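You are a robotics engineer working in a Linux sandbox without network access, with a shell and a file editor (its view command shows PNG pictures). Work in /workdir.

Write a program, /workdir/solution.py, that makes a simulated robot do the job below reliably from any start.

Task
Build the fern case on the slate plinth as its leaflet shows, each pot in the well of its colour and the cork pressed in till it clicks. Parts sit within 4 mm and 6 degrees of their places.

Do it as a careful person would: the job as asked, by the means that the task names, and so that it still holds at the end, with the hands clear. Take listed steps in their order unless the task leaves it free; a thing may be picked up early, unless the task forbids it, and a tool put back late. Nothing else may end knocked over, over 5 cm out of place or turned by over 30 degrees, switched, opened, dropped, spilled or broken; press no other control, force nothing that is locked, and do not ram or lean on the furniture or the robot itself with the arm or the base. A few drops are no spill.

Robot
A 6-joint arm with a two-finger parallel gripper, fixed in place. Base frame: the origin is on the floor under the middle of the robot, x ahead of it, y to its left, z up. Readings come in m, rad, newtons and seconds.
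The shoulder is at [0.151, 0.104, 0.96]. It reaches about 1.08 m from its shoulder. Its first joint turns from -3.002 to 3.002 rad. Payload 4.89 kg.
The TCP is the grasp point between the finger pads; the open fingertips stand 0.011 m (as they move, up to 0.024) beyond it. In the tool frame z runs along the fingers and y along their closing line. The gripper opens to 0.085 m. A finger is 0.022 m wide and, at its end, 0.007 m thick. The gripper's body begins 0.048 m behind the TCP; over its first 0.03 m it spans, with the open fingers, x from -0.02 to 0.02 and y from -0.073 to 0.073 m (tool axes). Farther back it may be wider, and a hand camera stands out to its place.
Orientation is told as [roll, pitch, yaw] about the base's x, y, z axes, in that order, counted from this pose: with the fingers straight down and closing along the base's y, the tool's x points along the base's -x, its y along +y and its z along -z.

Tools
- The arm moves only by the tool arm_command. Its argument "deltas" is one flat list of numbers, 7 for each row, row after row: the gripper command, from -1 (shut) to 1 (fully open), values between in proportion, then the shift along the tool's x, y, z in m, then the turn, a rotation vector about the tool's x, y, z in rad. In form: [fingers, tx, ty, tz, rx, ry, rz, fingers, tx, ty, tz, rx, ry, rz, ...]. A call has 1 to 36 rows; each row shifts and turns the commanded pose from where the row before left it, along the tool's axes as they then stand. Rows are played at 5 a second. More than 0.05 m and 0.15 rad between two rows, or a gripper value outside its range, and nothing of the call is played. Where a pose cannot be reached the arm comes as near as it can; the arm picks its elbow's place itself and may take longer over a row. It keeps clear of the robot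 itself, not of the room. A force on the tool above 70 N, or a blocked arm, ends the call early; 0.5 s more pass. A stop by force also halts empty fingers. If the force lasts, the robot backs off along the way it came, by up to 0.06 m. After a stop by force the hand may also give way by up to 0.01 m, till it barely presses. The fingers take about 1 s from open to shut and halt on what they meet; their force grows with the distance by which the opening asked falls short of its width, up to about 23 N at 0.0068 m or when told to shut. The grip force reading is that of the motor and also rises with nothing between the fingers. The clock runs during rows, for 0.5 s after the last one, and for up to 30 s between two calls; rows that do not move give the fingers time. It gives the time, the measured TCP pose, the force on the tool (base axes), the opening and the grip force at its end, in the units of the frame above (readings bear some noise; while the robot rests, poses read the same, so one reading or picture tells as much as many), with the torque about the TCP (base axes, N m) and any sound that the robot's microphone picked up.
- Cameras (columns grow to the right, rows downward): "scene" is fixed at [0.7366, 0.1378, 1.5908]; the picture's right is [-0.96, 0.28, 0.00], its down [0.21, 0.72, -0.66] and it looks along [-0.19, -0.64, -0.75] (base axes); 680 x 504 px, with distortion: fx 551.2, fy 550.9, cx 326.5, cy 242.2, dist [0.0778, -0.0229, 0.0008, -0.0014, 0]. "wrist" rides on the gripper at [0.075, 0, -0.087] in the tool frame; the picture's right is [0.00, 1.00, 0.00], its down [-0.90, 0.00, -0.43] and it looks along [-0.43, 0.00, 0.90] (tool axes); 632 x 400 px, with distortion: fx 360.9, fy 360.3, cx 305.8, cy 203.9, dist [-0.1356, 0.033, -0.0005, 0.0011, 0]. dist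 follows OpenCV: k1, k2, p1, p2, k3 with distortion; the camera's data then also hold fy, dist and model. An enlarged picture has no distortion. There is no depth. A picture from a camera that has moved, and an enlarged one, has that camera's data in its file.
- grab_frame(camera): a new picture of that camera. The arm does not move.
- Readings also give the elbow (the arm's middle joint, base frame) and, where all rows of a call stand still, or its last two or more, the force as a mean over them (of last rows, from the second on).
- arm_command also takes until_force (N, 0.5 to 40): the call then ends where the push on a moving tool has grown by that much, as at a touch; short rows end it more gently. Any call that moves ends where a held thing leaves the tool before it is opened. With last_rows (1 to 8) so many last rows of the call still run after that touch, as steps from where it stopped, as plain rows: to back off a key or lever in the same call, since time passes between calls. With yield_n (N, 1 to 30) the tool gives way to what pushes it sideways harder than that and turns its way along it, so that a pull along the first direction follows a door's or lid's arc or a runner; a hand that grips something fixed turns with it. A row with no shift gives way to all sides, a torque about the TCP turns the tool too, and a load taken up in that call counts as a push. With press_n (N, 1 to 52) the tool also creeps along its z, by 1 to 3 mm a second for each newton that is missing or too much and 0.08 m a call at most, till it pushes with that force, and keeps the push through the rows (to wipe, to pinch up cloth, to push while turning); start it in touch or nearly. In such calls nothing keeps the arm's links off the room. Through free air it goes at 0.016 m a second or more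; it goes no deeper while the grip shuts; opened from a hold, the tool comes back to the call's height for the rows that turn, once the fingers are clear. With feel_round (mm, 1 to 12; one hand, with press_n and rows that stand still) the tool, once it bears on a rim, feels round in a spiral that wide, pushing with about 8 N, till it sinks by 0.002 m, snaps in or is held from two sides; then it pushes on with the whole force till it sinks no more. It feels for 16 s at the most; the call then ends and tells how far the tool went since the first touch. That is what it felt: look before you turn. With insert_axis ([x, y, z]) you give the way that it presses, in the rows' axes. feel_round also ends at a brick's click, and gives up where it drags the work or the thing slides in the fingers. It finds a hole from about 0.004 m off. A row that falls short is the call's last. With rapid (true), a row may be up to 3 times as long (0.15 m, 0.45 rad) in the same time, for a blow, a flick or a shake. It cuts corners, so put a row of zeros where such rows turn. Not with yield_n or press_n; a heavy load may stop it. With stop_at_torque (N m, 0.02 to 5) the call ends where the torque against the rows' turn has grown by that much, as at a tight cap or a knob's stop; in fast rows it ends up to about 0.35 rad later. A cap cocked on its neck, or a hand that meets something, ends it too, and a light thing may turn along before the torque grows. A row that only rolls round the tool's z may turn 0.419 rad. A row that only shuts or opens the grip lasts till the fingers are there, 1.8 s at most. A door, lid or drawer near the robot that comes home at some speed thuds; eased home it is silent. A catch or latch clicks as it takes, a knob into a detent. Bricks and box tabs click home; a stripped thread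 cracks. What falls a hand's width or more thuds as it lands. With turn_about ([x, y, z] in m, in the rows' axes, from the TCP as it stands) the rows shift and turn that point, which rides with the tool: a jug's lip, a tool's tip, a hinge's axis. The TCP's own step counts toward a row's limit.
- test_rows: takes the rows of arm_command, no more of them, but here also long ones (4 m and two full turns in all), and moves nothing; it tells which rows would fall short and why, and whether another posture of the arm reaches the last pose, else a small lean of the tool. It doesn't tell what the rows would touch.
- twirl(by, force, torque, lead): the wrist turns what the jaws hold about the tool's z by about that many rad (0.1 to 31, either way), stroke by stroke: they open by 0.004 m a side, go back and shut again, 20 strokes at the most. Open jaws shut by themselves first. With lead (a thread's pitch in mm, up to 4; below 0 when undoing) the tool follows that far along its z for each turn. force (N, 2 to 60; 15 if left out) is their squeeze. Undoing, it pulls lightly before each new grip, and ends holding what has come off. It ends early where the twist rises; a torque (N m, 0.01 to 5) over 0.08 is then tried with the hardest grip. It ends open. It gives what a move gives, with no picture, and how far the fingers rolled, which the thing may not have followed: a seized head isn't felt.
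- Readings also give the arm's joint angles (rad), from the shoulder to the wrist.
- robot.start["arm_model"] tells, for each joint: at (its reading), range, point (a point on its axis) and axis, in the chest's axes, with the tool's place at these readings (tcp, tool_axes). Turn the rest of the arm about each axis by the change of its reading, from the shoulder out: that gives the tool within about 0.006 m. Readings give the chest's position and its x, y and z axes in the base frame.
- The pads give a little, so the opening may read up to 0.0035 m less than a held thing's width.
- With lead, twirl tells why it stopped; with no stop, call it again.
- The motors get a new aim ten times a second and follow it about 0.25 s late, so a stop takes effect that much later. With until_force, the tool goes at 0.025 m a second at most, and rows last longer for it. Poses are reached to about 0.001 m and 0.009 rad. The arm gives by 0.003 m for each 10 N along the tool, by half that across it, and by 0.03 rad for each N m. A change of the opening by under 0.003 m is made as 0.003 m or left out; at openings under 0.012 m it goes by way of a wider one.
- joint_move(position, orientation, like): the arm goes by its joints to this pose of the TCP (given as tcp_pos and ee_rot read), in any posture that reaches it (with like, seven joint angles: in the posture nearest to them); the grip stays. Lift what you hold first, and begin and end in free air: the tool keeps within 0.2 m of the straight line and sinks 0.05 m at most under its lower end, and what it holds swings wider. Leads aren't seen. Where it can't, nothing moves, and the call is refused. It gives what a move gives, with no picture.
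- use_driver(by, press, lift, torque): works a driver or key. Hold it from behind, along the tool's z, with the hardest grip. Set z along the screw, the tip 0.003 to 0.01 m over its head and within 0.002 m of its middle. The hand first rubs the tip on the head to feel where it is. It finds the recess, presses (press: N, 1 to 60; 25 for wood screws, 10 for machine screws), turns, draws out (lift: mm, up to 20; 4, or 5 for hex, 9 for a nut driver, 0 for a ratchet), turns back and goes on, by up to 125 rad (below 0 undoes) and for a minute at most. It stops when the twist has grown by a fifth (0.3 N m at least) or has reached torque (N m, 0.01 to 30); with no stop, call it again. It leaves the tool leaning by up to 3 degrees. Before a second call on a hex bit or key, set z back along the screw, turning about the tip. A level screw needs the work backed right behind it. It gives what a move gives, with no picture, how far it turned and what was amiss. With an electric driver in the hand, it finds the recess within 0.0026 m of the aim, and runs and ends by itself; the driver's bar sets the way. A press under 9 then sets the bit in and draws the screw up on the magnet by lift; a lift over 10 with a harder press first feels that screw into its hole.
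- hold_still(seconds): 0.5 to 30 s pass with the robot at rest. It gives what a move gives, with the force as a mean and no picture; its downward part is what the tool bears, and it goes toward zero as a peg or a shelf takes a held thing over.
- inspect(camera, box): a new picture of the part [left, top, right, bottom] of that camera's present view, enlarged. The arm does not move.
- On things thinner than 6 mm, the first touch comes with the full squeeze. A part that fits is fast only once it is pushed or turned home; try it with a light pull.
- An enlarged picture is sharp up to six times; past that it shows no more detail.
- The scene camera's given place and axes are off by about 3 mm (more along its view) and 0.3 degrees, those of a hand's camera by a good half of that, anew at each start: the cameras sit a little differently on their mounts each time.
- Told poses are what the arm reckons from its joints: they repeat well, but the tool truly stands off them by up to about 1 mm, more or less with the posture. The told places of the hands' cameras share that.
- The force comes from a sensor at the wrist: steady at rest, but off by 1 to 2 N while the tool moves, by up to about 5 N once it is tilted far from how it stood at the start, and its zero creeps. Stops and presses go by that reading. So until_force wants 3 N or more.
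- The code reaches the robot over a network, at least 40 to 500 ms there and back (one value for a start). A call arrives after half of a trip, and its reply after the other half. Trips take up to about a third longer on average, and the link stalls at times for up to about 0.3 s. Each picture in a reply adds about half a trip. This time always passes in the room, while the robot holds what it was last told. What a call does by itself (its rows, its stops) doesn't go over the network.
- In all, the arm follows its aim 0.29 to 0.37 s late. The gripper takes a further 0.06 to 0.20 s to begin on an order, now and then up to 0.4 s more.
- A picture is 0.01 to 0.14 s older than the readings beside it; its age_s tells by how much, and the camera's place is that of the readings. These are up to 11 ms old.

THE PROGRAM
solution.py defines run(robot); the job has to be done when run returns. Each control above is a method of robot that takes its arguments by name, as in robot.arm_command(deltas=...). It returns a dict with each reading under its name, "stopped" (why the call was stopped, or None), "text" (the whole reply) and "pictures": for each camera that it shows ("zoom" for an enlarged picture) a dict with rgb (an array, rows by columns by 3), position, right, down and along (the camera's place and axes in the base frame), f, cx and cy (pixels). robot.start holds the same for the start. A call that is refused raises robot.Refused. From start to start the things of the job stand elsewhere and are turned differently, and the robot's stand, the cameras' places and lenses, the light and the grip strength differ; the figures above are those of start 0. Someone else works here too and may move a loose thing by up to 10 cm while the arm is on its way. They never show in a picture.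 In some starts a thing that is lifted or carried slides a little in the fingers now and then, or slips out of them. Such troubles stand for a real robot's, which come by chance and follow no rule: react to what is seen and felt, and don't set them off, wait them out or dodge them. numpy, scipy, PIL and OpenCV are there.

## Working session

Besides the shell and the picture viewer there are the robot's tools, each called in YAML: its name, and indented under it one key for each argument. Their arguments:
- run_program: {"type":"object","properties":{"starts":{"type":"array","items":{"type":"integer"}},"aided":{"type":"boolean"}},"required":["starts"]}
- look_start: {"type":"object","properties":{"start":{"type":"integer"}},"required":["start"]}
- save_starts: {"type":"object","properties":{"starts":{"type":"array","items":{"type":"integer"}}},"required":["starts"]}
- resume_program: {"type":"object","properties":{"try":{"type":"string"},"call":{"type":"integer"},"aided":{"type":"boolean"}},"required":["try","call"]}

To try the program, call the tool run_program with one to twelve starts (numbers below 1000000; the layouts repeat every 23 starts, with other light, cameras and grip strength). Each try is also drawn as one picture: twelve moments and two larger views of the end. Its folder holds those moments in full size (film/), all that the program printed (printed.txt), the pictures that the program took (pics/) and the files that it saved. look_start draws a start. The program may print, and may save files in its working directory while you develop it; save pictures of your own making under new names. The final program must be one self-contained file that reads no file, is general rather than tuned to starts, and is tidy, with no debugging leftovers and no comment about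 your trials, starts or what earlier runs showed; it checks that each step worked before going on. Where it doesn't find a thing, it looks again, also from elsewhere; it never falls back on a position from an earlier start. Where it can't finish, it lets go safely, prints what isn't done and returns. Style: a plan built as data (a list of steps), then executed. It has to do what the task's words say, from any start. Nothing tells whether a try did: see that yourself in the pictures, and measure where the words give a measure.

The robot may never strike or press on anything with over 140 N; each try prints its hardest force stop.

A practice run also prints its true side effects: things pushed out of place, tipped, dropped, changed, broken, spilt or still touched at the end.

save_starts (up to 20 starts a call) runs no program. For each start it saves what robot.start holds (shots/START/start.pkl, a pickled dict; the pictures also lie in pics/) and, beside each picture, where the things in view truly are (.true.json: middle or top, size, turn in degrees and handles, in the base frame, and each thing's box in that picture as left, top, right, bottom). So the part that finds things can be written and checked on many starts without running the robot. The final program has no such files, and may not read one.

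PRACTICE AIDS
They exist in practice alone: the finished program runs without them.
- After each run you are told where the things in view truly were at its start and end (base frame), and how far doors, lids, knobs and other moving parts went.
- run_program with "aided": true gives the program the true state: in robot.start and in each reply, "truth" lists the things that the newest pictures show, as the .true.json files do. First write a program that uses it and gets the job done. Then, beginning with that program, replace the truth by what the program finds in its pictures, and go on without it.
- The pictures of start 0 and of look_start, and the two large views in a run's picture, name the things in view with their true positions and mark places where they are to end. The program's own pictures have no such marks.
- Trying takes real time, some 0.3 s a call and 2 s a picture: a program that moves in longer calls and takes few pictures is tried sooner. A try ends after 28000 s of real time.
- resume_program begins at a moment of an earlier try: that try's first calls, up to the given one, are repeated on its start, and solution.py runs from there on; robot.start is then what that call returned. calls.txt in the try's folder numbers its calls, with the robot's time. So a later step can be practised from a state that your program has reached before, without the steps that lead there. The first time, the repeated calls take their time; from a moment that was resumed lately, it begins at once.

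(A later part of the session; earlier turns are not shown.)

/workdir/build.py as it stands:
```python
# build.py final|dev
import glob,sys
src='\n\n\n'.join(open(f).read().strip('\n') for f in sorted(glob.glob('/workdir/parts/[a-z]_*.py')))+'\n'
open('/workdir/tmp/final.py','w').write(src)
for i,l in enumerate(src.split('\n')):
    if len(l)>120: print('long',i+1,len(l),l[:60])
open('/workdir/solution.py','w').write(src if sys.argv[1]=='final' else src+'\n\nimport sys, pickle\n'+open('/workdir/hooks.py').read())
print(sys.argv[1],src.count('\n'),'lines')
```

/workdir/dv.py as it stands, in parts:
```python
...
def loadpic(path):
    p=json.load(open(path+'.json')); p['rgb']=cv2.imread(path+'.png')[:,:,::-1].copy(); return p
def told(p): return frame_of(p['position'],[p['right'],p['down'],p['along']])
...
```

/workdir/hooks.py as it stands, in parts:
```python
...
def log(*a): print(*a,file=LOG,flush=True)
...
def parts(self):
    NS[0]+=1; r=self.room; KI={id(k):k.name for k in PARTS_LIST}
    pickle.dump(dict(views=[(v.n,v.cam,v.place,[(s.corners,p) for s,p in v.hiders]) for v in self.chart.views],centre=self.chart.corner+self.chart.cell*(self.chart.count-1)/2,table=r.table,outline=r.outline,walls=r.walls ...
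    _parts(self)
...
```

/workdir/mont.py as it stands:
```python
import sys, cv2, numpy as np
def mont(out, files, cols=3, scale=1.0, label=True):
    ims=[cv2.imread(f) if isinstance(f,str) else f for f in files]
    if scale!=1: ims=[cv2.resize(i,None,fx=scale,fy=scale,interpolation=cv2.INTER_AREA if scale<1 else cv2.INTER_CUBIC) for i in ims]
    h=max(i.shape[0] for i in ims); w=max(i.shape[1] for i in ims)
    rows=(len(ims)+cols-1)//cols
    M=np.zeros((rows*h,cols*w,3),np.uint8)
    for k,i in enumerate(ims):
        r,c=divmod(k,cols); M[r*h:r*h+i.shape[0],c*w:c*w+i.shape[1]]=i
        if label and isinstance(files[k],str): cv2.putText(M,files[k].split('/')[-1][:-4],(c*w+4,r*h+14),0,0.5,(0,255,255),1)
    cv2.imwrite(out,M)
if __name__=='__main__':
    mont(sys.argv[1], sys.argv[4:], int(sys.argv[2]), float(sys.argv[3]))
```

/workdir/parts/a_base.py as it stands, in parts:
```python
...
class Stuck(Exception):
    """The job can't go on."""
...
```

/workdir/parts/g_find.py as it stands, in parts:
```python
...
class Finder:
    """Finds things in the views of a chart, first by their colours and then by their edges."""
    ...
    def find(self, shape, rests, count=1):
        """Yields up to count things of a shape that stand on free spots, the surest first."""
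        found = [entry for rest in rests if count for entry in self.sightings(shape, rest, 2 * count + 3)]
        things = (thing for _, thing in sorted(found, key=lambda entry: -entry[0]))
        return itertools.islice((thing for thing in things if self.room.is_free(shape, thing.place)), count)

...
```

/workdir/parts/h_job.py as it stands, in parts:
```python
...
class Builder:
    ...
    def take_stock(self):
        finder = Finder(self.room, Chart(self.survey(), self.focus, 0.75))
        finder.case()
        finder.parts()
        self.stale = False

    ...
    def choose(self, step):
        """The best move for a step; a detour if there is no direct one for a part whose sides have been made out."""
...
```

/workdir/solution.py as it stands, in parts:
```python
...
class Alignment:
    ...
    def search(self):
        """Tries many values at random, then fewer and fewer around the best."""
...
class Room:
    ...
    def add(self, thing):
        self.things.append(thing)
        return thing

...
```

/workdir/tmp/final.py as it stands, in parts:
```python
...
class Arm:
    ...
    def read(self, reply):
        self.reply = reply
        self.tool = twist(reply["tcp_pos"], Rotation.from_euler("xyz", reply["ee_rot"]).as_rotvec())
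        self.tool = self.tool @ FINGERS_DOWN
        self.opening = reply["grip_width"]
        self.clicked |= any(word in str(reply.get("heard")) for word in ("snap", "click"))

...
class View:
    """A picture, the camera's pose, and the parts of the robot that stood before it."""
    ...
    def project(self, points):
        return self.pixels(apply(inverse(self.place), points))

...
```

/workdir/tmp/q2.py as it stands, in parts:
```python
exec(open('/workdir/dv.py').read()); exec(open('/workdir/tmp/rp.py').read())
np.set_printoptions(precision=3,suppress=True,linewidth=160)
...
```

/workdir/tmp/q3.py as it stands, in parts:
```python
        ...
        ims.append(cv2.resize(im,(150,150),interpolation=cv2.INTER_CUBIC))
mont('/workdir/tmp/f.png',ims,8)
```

View /workdir/runs/021_start122/film.png

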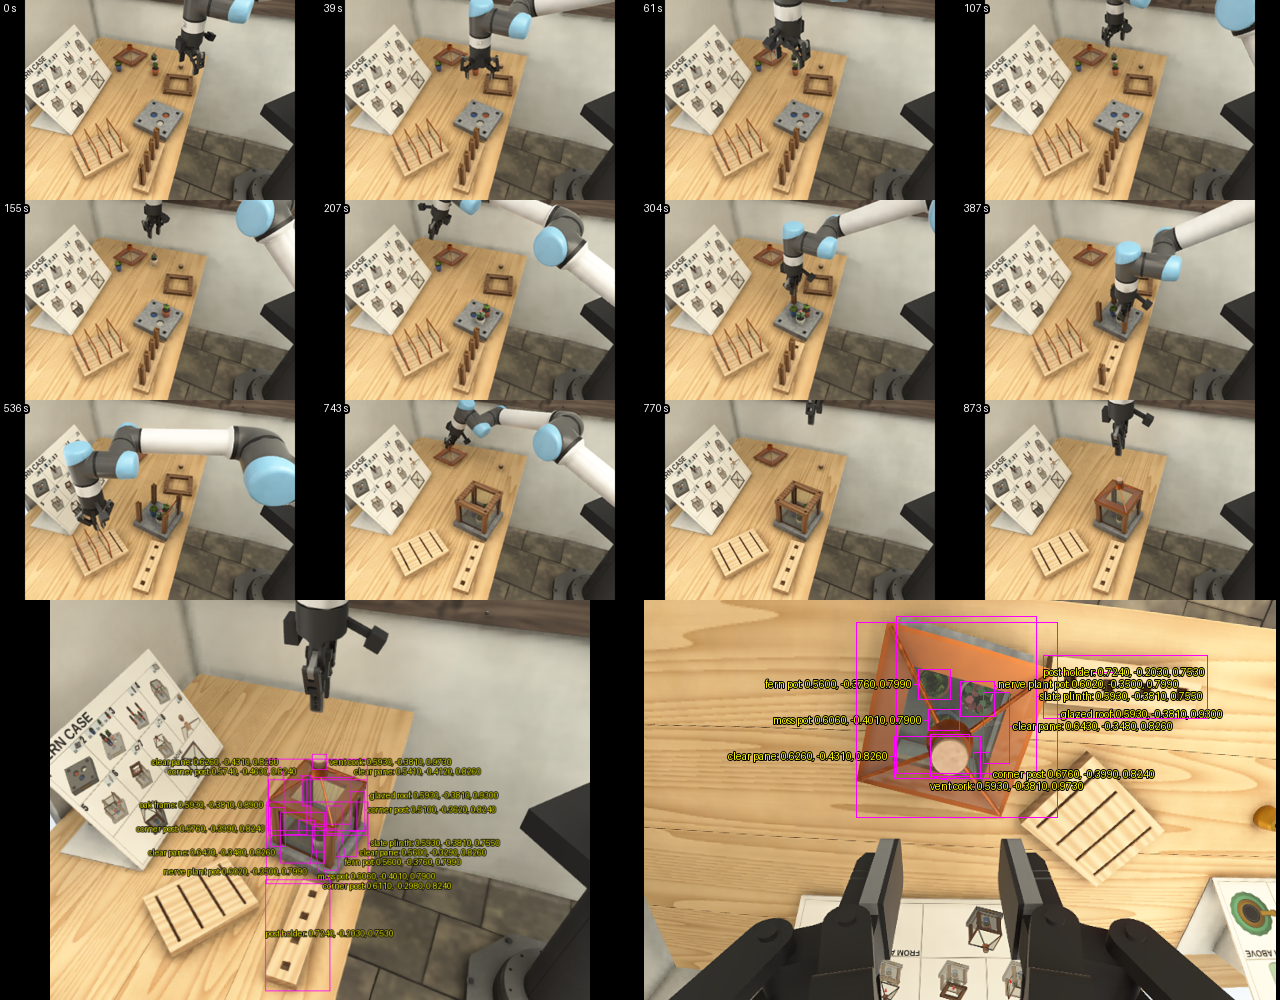

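```bash
cd /workdir; grep -h -A2 "^GLAZED_ROOF" tmp/parts_ctx[345]/f_plan.py | grep holds; cat > tmp/q5.py <<'EOF'
import re,glob
for d in sorted(glob.glob('/workdir/runs/01[5-9]*')+glob.glob('/workdir/runs/02*')):
    s=open(d+'/log.txt').read()
    for part in s.split('> carry_out ')[1:]:
        if not part.startswith('roof'): continue
        ch=re.findall(r'= choose.*?lean (\S+)',part); p=part[part.find('> pick'):]
        ws=re.findall(r'F\[(.*?)\].* w(\S+)',p)
        g=re.findall(r'measure_held grip \((.*?)\)',p)
        print(d[-12:],'lean',ch[-1:],[w[1][2:] for w in ws[1:5]],[w[0].split(', ')[2] for w in ws[1:5]],g[:1],'SLIP' if 'slipped' in p else '')
EOF
python tmp/q5.py
```

```text
/015_start69 lean ['0'] ['0464', '0000', '0464', '0464'] ['0.3', '0.3', '0.4', '-0.3'] [] 
/015_start69 lean ['0'] ['0464', '0331', '0331', '0331'] ['0.6', '0.7', '-2.5', '-1.6'] ['-0.25 -0.92 0.39 | -0.09 -0.15 0.41'] 
/015_start70 lean ['0'] ['0460', '0320', '0320', '0320'] ['0.3', '0.7', '-2.4', '-2.1'] ['0.45 0.30 0.44 | 0.21 0.03 -0.00'] 
/015_start72 lean ['0'] ['0459', '0332', '0332', '0332'] ['1.0', '1.0', '-2.6', '-1.1'] ['-0.11 -0.67 0.87 | 0.02 0.03 0.32'] 
/015_start73 lean ['-20'] ['0459', '0314', '0314', '0314'] ['2.4', '2.6', '-1.3', '-0.2'] ['-0.08 0.51 -0.46 | 0.02 0.57 -0.11'] 
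/015_start74 lean ['0'] ['0464', '0331', '0331', '0331'] ['0.5', '0.6', '-2.1', '-2.1'] ['0.21 -1.13 0.23 | -0.09 -0.19 0.33'] 
/015_start75 lean ['0'] ['0459', '0332', '0332', '0332'] ['0.2', '0.5', '-2.6', '-2.1'] ['-0.05 -0.73 0.62 | 0.04 -0.11 0.12'] 
/015_start76 lean ['-25'] ['0461', '0316', '0316', '0316'] ['0.8', '1.2', '-2.7', '-1.9'] ['-0.49 -0.75 0.30 | -0.02 0.27 -0.38'] 
/015_start94 lean ['0'] ['0461', '0000', '0461', '0461'] ['1.3', '0.4', '0.4', '-0.4'] [] 
/015_start94 lean ['-5'] ['0461', '0329', '0329', '0312'] ['1.2', '1.6', '-1.6', '-1.6'] ['0.49 0.97 -4.65 | 0.11 0.45 -0.07'] 
s/016_start1 lean ['0'] ['0317', '0317', '0317', '0317'] ['-0.3', '-2.1', '-2.0', '-1.6'] ['0.50 -0.57 -0.54 | -0.21 0.33 0.03'] 
s/016_start4 lean ['-20'] ['0314', '0314', '0314', '0314'] ['0.5', '-1.8', '-1.5', '-0.9'] ['0.74 -1.10 -0.87 | -0.11 0.41 -0.03'] 
/016_start69 lean ['0'] ['0331', '0331', '0324', '0324'] ['0.7', '-2.6', '-1.6', '-1.7'] ['0.28 -0.97 -2.46 | 0.07 -0.44 0.14'] 
/016_start70 lean ['0'] ['0320', '0320', '0320', '0320'] ['-0.3', '-2.9', '-2.2', '-1.8'] ['-0.09 0.35 0.64 | 0.15 0.41 0.14'] 
/016_start77 lean ['0'] ['0319', '0319', '0319', '0319'] ['0.8', '-2.1', '-1.8', '-1.6'] ['-0.04 1.91 0.42 | -0.21 0.27 -0.03'] 
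/016_start78 lean ['0'] ['0319', '0319', '0319', '0319'] ['1.7', '-0.9', '-1.2', '-0.5'] ['0.37 -0.47 0.70 | 0.00 0.11 0.22'] 
/016_start79 lean ['0'] ['0327', '0327', '0312', '0312'] ['-0.1', '-2.3', '-2.1', '-1.9'] ['-0.07 -0.55 -6.52 | 0.16 -0.02 0.09'] 
/016_start80 lean ['0'] ['0333', '0333', '0333', '0333'] ['1.3', '-1.0', '-1.2', '-1.0'] ['0.04 -0.23 0.47 | -0.12 0.10 -0.07'] 
019_start101 lean ['0'] ['0320', '0320', '0320', '0320'] ['0.4', '-3.3', '-1.8', '-2.0'] ['-0.34 -1.35 -0.27 | -0.22 -0.00 0.22'] 
019_start103 lean ['0'] ['0332', '0332', '0332', '0332'] ['1.0', '-2.0', '-1.9', '-1.7'] ['0.64 -0.03 -0.14 | -0.20 0.23 -0.01'] 
020_start102 lean ['0'] ['0332', '0332', '0332', '0332'] ['0.2', '-2.0', '-2.0', '-1.6'] ['-0.46 -0.15 0.86 | 0.03 -0.25 -0.16'] 
020_start115 lean ['0'] ['0333', '0333', '0333', '0333'] ['-1.2', '-3.0', '-3.0', '-3.3'] ['0.04 0.97 0.80 | 0.13 -0.37 0.25'] 
020_start116 lean ['0'] ['0316', '0316', '0316', '0316'] ['0.6', '-2.1', '-1.3', '-1.1'] ['-0.07 1.47 0.57 | 0.04 0.28 0.05'] 
020_start118 lean ['0'] ['0333', '0333', '0333', '0333'] ['0.0', '-2.5', '-2.4', '-1.9'] ['0.10 1.13 0.42 | -0.36 0.11 0.06'] 
021_start117 lean ['0'] ['0332', '0332', '0000', '0000'] ['0.7', '-2.3', '0.0', '-0.3'] [] SLIP
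021_start117 lean ['0'] ['0321', '0321', '0321', '0321'] ['0.9', '-2.2', '-1.2', '-1.9'] ['0.26 -1.01 -0.12 | -0.09 -0.22 0.02'] 
021_start120 lean ['0'] ['0328', '0328', '0328', '0328'] ['1.0', '-1.8', '-1.6', '-1.5'] ['-0.23 1.02 -0.28 | -0.02 -0.42 -0.38'] 
021_start122 lean ['-25'] ['0317', '0000', '0000'] ['2.1', '1.1', '0.3'] [] SLIP
021_start122 lean ['-30'] ['0317', '0317', '0317', '0317'] ['1.8', '-1.4', '-0.1', '0.2'] ['-0.50 -1.09 0.31 | -0.11 0.24 0.27'] 
021_start123 lean ['0'] ['0318', '0318', '0318', '0318'] ['0.7', '-1.4', '-1.2', '-1.0'] ['0.06 -0.99 -0.44 | 0.11 -0.18 0.01'] 
021_start124 lean ['0'] ['0318', '0318', '0318', '0318'] ['0.3', '-2.1', '-1.6', '-1.5'] ['-0.10 1.14 0.38 | 0.06 -0.19 -0.07'] 
021_start125 lean ['0'] ['0328', '0328', '0328', '0328'] ['1.3', '-2.4', '-1.7', '-1.7'] ['0.04 -1.04 -0.56 | 0.29 -0.45 -0.18'] 
021_start126 lean ['0'] ['0326', '0326', '0326', '0326'] ['0.3', '-2.3', '-2.5', '-1.8'] ['-0.05 -0.61 -0.23 | 0.01 0.23 0.20'] 
021_start138 lean ['0'] ['0332', '0332', '0332', '0332'] ['-0.1', '-2.2', '-2.3', '-1.5'] ['-0.12 0.66 0.15 | -0.13 -0.37 0.38'] 
```

```bash
cd /workdir; python build.py final; python - <<'EOF'
import ast,re
src=open('/workdir/solution.py').read(); t=ast.parse(src)
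defs=set()
for n in ast.walk(t):
    if isinstance(n,(ast.FunctionDef,ast.ClassDef)): defs.add(n.name)
for n in t.body:
    if isinstance(n,ast.Assign):
        for x in ast.walk(n):
            if isinstance(x,ast.Name) and isinstance(x.ctx,ast.Store): defs.add(x.id)
    if isinstance(n,(ast.Import,ast.ImportFrom)): defs|={a.asname or a.name for a in n.names}
print('unused',[d for d in defs if len(re.findall(r'\b'+re.escape(d)+r'\b',src))<2])
print([l.strip() for l in src.split('\n') if re.search(r'open\(|print\(|pickle|truth',l)])
EOF
```

```text
final 1824 lines
unused ['run']
['print(f"{label}: {reason}")', 'print("The fern case is built.")', 'print(f"Stopped, for {reason}. Not done: {\', \'.join(left)}.")']
```

run_program:
  starts: [12,13,14,15,16,17]

```text
start 12: the program ran to its end; ended at 867 s after 396 calls; force stops 0; side effects: none; picture: runs/022_start12/film.png
truly, at the start (base frame, m): slate plinth middle [0.599, -0.377, 0.755], turned 138.0 degrees; fern pot middle [0.334, -0.661, 0.778], turned 56.0 degrees; nerve plant pot middle [0.274, -0.702, 0.778], turned -44.0 degrees; moss pot middle [0.476, -0.793, 0.769], turned 111.0 degrees; corner post middle [0.688, -0.08, 0.819], turned -62.0 degrees; corner post middle [0.644, -0.103, 0.819], turned -152.0 degrees; corner post middle [0.6, -0.126, 0.819], turned -152.0 degrees; corner post middle [0.555, -0.15, 0.819], turned 118.0 degrees; clear pane middle [0.814, -0.23, 0.803], turned -49.0 degrees; clear pane middle [0.781, -0.259, 0.803], turned -49.0 degrees; clear pane middle [0.748, -0.288, 0.803], turned -49.0 degrees; clear pane middle [0.715, -0.317, 0.803], turned -49.0 degrees; oak frame middle [0.291, -0.446, 0.748], turned -156.0 degrees; glazed roof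 middle [0.479, -0.55, 0.78], turned -140.0 degrees; vent cork middle [0.388, -0.632, 0.753], turned 37.0 degrees; post holder middle [0.622, -0.115, 0.753], turned -152.0 degrees
truly, at the end (base frame, m): slate plinth middle [0.599, -0.377, 0.755], turned 138.0 degrees; fern pot middle [0.603, -0.409, 0.799], turned 119.0 degrees; nerve plant pot middle [0.567, -0.375, 0.799], turned 34.0 degrees; moss pot middle [0.616, -0.358, 0.79], turned 55.0 degrees; corner post middle [0.595, -0.292, 0.824], turned -132.0 degrees; corner post middle [0.602, -0.462, 0.824], turned 48.0 degrees; corner post middle [0.684, -0.374, 0.824], turned 138.0 degrees; clear pane middle [0.559, -0.421, 0.826], turned -43.0 degrees; clear pane middle [0.642, -0.418, 0.826], turned -133.0 degrees; clear pane middle [0.64, -0.334, 0.826], turned -43.0 degrees; oak frame middle [0.599, -0.378, 0.89], turned -133.0 degrees; glazed roof middle [0.599, -0.378, 0.93], turned -132.0 degrees; vent cork middle [0.599, -0.378, 0.973], turned 70.0 degrees; fern case leaflet middle [0.797, -0.561, 0.873], turned -145.0 degrees; pane holder middle [0.765, -0.273, 0.753], turned -139.0 degrees
back left post: it isn't where it was
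The fern case is built.

start 13: the program ran to its end; ended at 301 s after 151 calls; force stops 0; side effects: none; picture: runs/022_start13/film.png
truly, at the start (base frame, m): slate plinth middle [0.588, -0.443, 0.755], turned 123.0 degrees; fern pot middle [0.208, -0.615, 0.778], turned -29.0 degrees; nerve plant pot middle [0.274, -0.773, 0.778], turned -116.0 degrees; moss pot middle [0.236, -0.709, 0.769], turned -154.0 degrees; corner post middle [0.673, -0.131, 0.819], turned -64.0 degrees; corner post middle [0.628, -0.152, 0.819], turned -154.0 degrees; corner post middle [0.583, -0.174, 0.819], turned -154.0 degrees; corner post middle [0.538, -0.196, 0.819], turned 116.0 degrees; clear pane middle [0.79, -0.223, 0.803], turned -29.0 degrees; clear pane middle [0.769, -0.261, 0.803], turned -29.0 degrees; clear pane middle [0.748, -0.3, 0.803], turned -29.0 degrees; clear pane middle [0.727, -0.338, 0.803], turned -29.0 degrees; oak frame middle [0.329, -0.461, 0.748], turned -131.0 degrees; glazed roof middle [0.469, -0.624, 0.78], turned -161.0 degrees; vent cork middle [0.617, -0.804, 0.753], turned 134.0 degrees
truly, at the end (base frame, m): slate plinth middle [0.588, -0.443, 0.755], turned 123.0 degrees; fern pot middle [0.584, -0.475, 0.799], turned 3.0 degrees; nerve plant pot middle [0.274, -0.773, 0.778], turned -116.0 degrees; moss pot middle [0.236, -0.709, 0.769], turned -154.0 degrees; corner post middle [0.673, -0.131, 0.819], turned -64.0 degrees; corner post middle [0.628, -0.152, 0.819], turned -154.0 degrees; corner post middle [0.583, -0.174, 0.819], turned -154.0 degrees; corner post middle [0.538, -0.196, 0.819], turned 116.0 degrees; clear pane middle [0.79, -0.223, 0.803], turned -29.0 degrees; clear pane middle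 [0.769, -0.261, 0.803], turned -29.0 degrees; clear pane middle [0.748, -0.3, 0.803], turned -29.0 degrees; clear pane middle [0.727, -0.338, 0.803], turned -29.0 degrees; oak frame middle [0.329, -0.461, 0.748], turned -131.0 degrees; glazed roof middle [0.469, -0.624, 0.78], turned -161.0 degrees; vent cork middle [0.617, -0.804, 0.753], turned 134.0 degrees
nerve plant pot: it isn't found
nerve plant pot: it isn't found
nerve plant pot: it isn't found
nerve plant pot: it isn't found
nerve plant pot: it isn't found
nerve plant pot: it isn't found
Stopped, for it isn't found. Not done: nerve plant pot, moss pot, front left post, front right post, back right post, back left post, back pane, left pane, front pane, right pane, oak frame, roof, cork.

start 14: the program ran to its end; ended at 693 s after 400 calls; force stops 0; side effects: none; picture: runs/022_start14/film.png
truly, at the start (base frame, m): slate plinth middle [0.627, -0.386, 0.755], turned 129.0 degrees; fern pot middle [0.259, -0.567, 0.778], turned -2.0 degrees; nerve plant pot middle [0.448, -0.215, 0.778], turned -82.0 degrees; moss pot middle [0.463, -0.737, 0.769], turned -86.0 degrees; corner post middle [0.687, -0.04, 0.819], turned -54.0 degrees; corner post middle [0.647, -0.07, 0.819], turned -144.0 degrees; corner post middle [0.606, -0.099, 0.819], turned -144.0 degrees; corner post middle [0.565, -0.128, 0.819], turned 126.0 degrees; clear pane middle [0.842, -0.114, 0.803], turned -14.0 degrees; clear pane middle [0.831, -0.156, 0.803], turned -14.0 degrees; clear pane middle [0.82, -0.199, 0.803], turned -14.0 degrees; clear pane middle [0.809, -0.241, 0.803], turned -14.0 degrees; oak frame middle [0.35, -0.393, 0.748], turned -31.0 degrees; glazed roof middle [0.48, -0.546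, 0.78], turned -152.0 degrees; vent cork middle [0.323, -0.632, 0.753], turned 122.0 degrees; post holder middle [0.626, -0.084, 0.753], turned -144.0 degrees
truly, at the end (base frame, m): slate plinth middle [0.627, -0.386, 0.755], turned 129.0 degrees; fern pot middle [0.626, -0.419, 0.799], turned 36.0 degrees; nerve plant pot middle [0.595, -0.38, 0.799], turned -87.0 degrees; moss pot middle [0.646, -0.37, 0.79], turned 28.0 degrees; corner post middle [0.636, -0.302, 0.824], turned -141.0 degrees; corner post middle [0.711, -0.396, 0.824], turned 129.0 degrees; corner post middle [0.618, -0.471, 0.824], turned 39.0 degrees; corner post middle [0.542, -0.377, 0.824], turned -51.0 degrees; clear pane middle [0.589, -0.341, 0.826], turned 38.0 degrees; clear pane middle [0.674, -0.35, 0.826], turned -51.0 degrees; clear pane middle [0.665, -0.434, 0.826], turned 39.0 degrees; clear pane middle [0.58, -0.424, 0.826], turned -51.0 degrees; oak frame middle [0.627, -0.387, 0.89], turned -51.0 degrees; glazed roof middle [0.627, -0.387, 0.93], turned -141.0 degrees; vent cork middle [0.627, -0.387, 0.973], turned 129.0 degrees; fern case leaflet middle [0.764, -0.577, 0.873], turned -141.0 degrees
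nerve plant pot: it isn't found
The fern case is built.

start 15: the program ran to its end; ended at 634 s after 366 calls; force stops 0; side effects: none; picture: runs/022_start15/film.png
truly, at the start (base frame, m): slate plinth middle [0.668, -0.463, 0.755], turned 23.0 degrees; fern pot middle [0.483, -0.768, 0.778], turned 123.0 degrees; nerve plant pot middle [0.244, -0.55, 0.778], turned 120.0 degrees; moss pot middle [0.342, -0.798, 0.769], turned 26.0 degrees; corner post middle [0.775, -0.148, 0.819], turned -55.0 degrees; corner post middle [0.734, -0.177, 0.819], turned -145.0 degrees; corner post middle [0.693, -0.206, 0.819], turned -145.0 degrees; corner post middle [0.652, -0.235, 0.819], turned 125.0 degrees; clear pane middle [0.911, -0.265, 0.803], turned -52.0 degrees; clear pane middle [0.876, -0.292, 0.803], turned -52.0 degrees; clear pane middle [0.841, -0.319, 0.803], turned -52.0 degrees; clear pane middle [0.807, -0.346, 0.803], turned -52.0 degrees; oak frame middle [0.373, -0.515, 0.748], turned -133.0 degrees; glazed roof middle [0.532, -0.624, 0.78], turned -139.0 degrees; vent cork middle [0.313, -0.631, 0.753], turned -12.0 degrees
truly, at the end (base frame, m): slate plinth middle [0.668, -0.463, 0.755], turned 23.0 degrees; fern pot middle [0.637, -0.452, 0.799], turned 146.0 degrees; nerve plant pot middle [0.682, -0.433, 0.799], turned -157.0 degrees; moss pot middle [0.678, -0.485, 0.79], turned -70.0 degrees; corner post middle [0.589, -0.431, 0.824], turned -67.0 degrees; corner post middle [0.747, -0.494, 0.824], turned 113.0 degrees; corner post middle [0.7, -0.384, 0.824], turned -156.0 degrees; corner post middle [0.637, -0.541, 0.824], turned 23.0 degrees; clear pane middle [0.723, -0.44, 0.826], turned -67.0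 degrees; clear pane middle [0.691, -0.518, 0.826], turned 23.0 degrees; clear pane middle [0.613, -0.485, 0.826], turned -67.0 degrees; clear pane middle [0.644, -0.408, 0.826], turned 23.0 degrees; oak frame middle [0.668, -0.463, 0.89], turned -157.0 degrees; glazed roof middle [0.668, -0.463, 0.93], turned -157.0 degrees; vent cork middle [0.668, -0.463, 0.973], turned -20.0 degrees; fern case leaflet middle [0.788, -0.682, 0.873], turned -136.0 degrees
The fern case is built.

start 16: the program ran to its end; ended at 771 s after 396 calls; force stops 0; side effects: none; picture: runs/022_start16/film.png
truly, at the start (base frame, m): slate plinth middle [0.572, -0.448, 0.755], turned -125.0 degrees; fern pot middle [0.186, -0.714, 0.778], turned 14.0 degrees; nerve plant pot middle [0.674, -0.553, 0.778], turned -170.0 degrees; moss pot middle [0.314, -0.787, 0.769], turned -1.0 degrees; corner post middle [0.729, -0.159, 0.819], turned -50.0 degrees; corner post middle [0.691, -0.191, 0.819], turned -140.0 degrees; corner post middle [0.652, -0.223, 0.819], turned -140.0 degrees; corner post middle [0.614, -0.255, 0.819], turned 130.0 degrees; clear pane middle [0.869, -0.303, 0.803], turned -30.0 degrees; clear pane middle [0.848, -0.341, 0.803], turned -30.0 degrees; clear pane middle [0.826, -0.379, 0.803], turned -30.0 degrees; clear pane middle [0.804, -0.418, 0.803], turned -30.0 degrees; oak frame middle [0.362, -0.557, 0.748], turned -44.0 degrees; glazed roof middle [0.496, -0.691, 0.78], turned -157.0 degrees; vent cork middle [0.419, -0.801, 0.753], turned -84.0 degrees; post holder middle [0.671, -0.207, 0.753], turned -140.0 degrees
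truly, at the end (base frame, m): slate plinth middle [0.572, -0.448, 0.755], turned -125.0 degrees; fern pot middle [0.603, -0.44, 0.799], turned 53.0 degrees; nerve plant pot middle [0.574, -0.48, 0.799], turned 125.0 degrees; moss pot middle [0.551, -0.433, 0.79], turned 39.0 degrees; corner post middle [0.557, -0.364, 0.824], turned -125.0 degrees; corner post middle [0.587, -0.531, 0.824], turned 54.0 degrees; corner post middle [0.656, -0.433, 0.824], turned 145.0 degrees; corner post middle [0.488, -0.462, 0.824], turned -35.0 degrees; clear pane middle [0.538, -0.497, 0.826], turned -35.0 degrees; clear pane middle [0.607, -0.399, 0.826], turned -35.0 degrees; clear pane middle [0.621, -0.482, 0.826], turned 55.0 degrees; oak frame middle [0.572, -0.448, 0.89], turned -35.0 degrees; glazed roof middle [0.572, -0.448, 0.93], turned -125.0 degrees; vent cork middle [0.572, -0.448, 0.973], turned -90.0 degrees
back pane: it slipped out of the fingers
The fern case is built.

start 17: the program ran to its end; ended at 739 s after 375 calls; force stops 0; side effects: none; picture: runs/022_start17/film.png
truly, at the start (base frame, m): slate plinth middle [0.762, -0.404, 0.755], turned -38.0 degrees; fern pot middle [0.4, -0.603, 0.778], turned -150.0 degrees; nerve plant pot middle [0.504, -0.711, 0.778], turned 43.0 degrees; moss pot middle [0.342, -0.549, 0.769], turned -55.0 degrees; corner post middle [0.797, -0.173, 0.819], turned -49.0 degrees; corner post middle [0.759, -0.205, 0.819], turned -139.0 degrees; corner post middle [0.721, -0.238, 0.819], turned -139.0 degrees; corner post middle [0.683, -0.271, 0.819], turned 131.0 degrees; clear pane middle [0.95, -0.204, 0.803], turned -44.0 degrees; clear pane middle [0.919, -0.236, 0.803], turned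 -44.0 degrees; clear pane middle [0.889, -0.267, 0.803], turned -44.0 degrees; clear pane middle [0.858, -0.299, 0.803], turned -44.0 degrees; oak frame middle [0.535, -0.441, 0.748], turned -128.0 degrees; glazed roof middle [0.656, -0.57, 0.78], turned -141.0 degrees; vent cork middle [0.67, -0.745, 0.753], turned 140.0 degrees
truly, at the end (base frame, m): slate plinth middle [0.762, -0.404, 0.755], turned -38.0 degrees; fern pot middle [0.755, -0.372, 0.799], turned -114.0 degrees; nerve plant pot middle [0.794, -0.402, 0.799], turned 64.0 degrees; moss pot middle [0.746, -0.423, 0.79], turned -108.0 degrees; corner post middle [0.751, -0.32, 0.824], turned -128.0 degrees; corner post middle [0.846, -0.394, 0.824], turned 142.0 degrees; corner post middle [0.677, -0.414, 0.824], turned -38.0 degrees; corner post middle [0.772, -0.488, 0.824], turned 52.0 degrees; clear pane middle [0.808, -0.442, 0.826], turned 52.0 degrees; clear pane middle [0.725, -0.452, 0.826], turned -38.0 degrees; clear pane middle [0.714, -0.367, 0.826], turned -128.0 degrees; clear pane middle [0.799, -0.357, 0.826], turned -38.0 degrees; oak frame middle [0.762, -0.404, 0.89], turned -128.0 degrees; glazed roof middle [0.761, -0.404, 0.93], turned -128.0 degrees; vent cork middle [0.761, -0.404, 0.973], turned 178.0 degrees; fern case leaflet middle [0.967, -0.6, 0.873], turned -135.0 degrees
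The fern case is built.
```

```bash
cd /workdir; ls runs/022_start13/pics | head -60 | tr '\n' ' '; cat > tmp/q6.py <<'EOF'
exec(open('/workdir/dv.py').read())
ims=[]
for run,P in (('022_start13',(0.274,-0.773,0.778)),('022_start14',(0.448,-0.215,0.778))):
    fs=sorted(f for f in glob.glob(f'/workdir/runs/{run}/pics/*.png') if 'zoom' not in f)
    n=0
    for f in fs[2:]:
        p=loadpic(f[:-4]); v=View(p,told(p)); x,y=v.project(np.array([P]))[0].astype(int)
        if not(0<x<v.size[0] and 0<y<v.size[1]): continue
        im=cv2.copyMakeBorder(v.image[:,:,::-1].astype(np.uint8),100,100,100,100,0)[y+40:y+160,x+40:x+160]
        im=cv2.resize(im,(200,200),interpolation=cv2.INTER_CUBIC); cv2.putText(im,f.split('/')[-1][:9],(2,12),0,0.45,(0,255,255),1); ims.append(im); n+=1
        if n==12: break
mont('/workdir/tmp/f.png',ims,6)
EOF
python tmp/q6.py
```

```text
000_scene.json 000_scene.png 000_wrist.json 000_wrist.png 005_wrist.json 005_wrist.png 006_scene.json 006_scene.png 008_wrist.json 008_wrist.png 010_wrist.json 010_wrist.png 013_wrist.json 013_wrist.png 014_scene.json 014_scene.png 016_wrist.json 016_wrist.png 018_wrist.json 018_wrist.png 021_zoom.json 021_zoom.png 023_zoom.json 023_zoom.png 026_zoom.json 026_zoom.png 028_zoom.json 028_zoom.png 031_zoom.json 031_zoom.png 032_zoom.json 032_zoom.png 037_wrist.json 037_wrist.png 038_scene.json 038_scene.png 040_wrist.json 040_wrist.png 042_wrist.json 042_wrist.png 045_wrist.json 045_wrist.png 046_scene.json 046_scene.png 048_wrist.json 048_wrist.png 050_wrist.json 050_wrist.png 056_zoom.json 056_zoom.png 058_zoom.json 058_zoom.png 067_zoom.json 067_zoom.png 068_zoom.json 068_zoom.png 070_zoom.json 070_zoom.png 071_zoom.json 071_zoom.png 
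```

View /workdir/tmp/f.png

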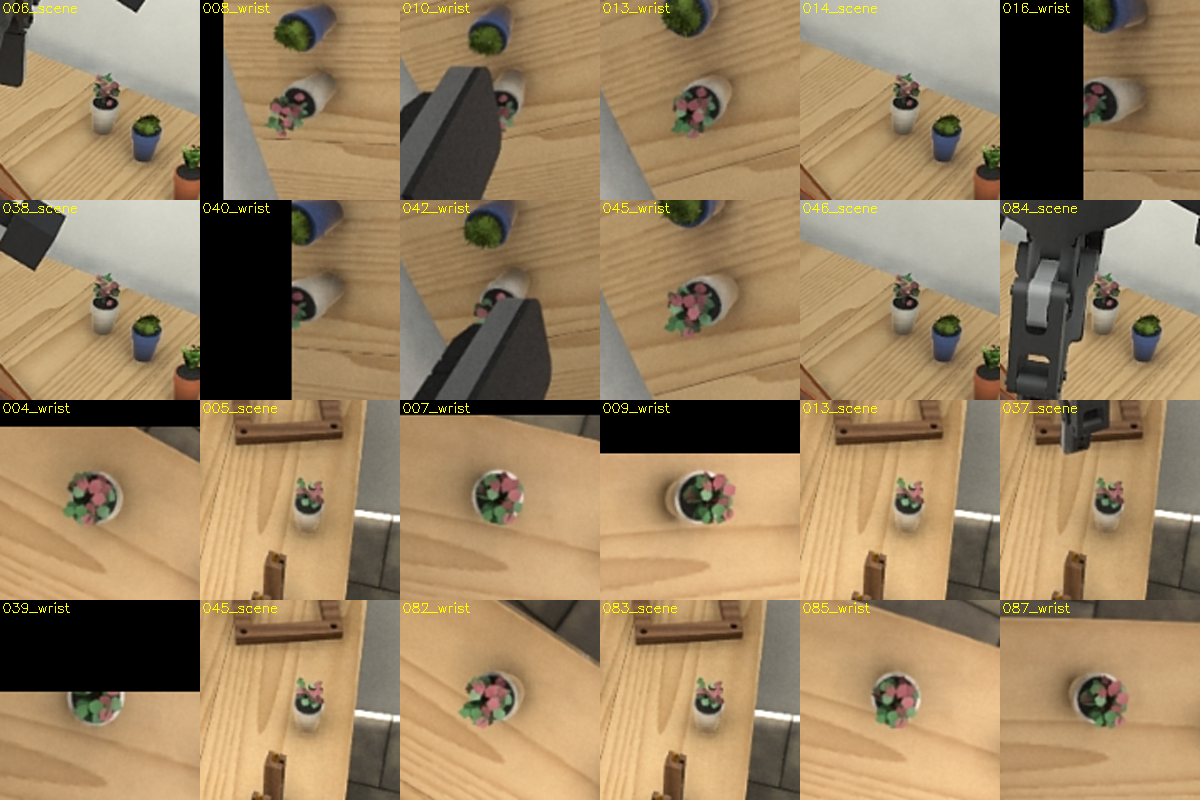

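```bash
cd /workdir; cat > exp.py <<'EOF'
# dev experiment: only take stock, three times
def carry_out(self,step):
    for k in range(3):
        self.room.things=[t for t in self.room.things if not t.kind]; self.room.stands=[]
        if k==0: self.take_stock()
        else:
            p=Finder.parts; Finder.parts=lambda s:dump(s); self.take_stock(); Finder.parts=p
    raise Stuck('stock only')
def dump(s):
    global _parts
    keep=_parts; _parts=lambda s:None; parts(s); _parts=keep
Builder.carry_out=carry_out
EOF
cp exp.py tmp/exp_stock.py; python build.py dev
```

```text
dev 1824 lines
```

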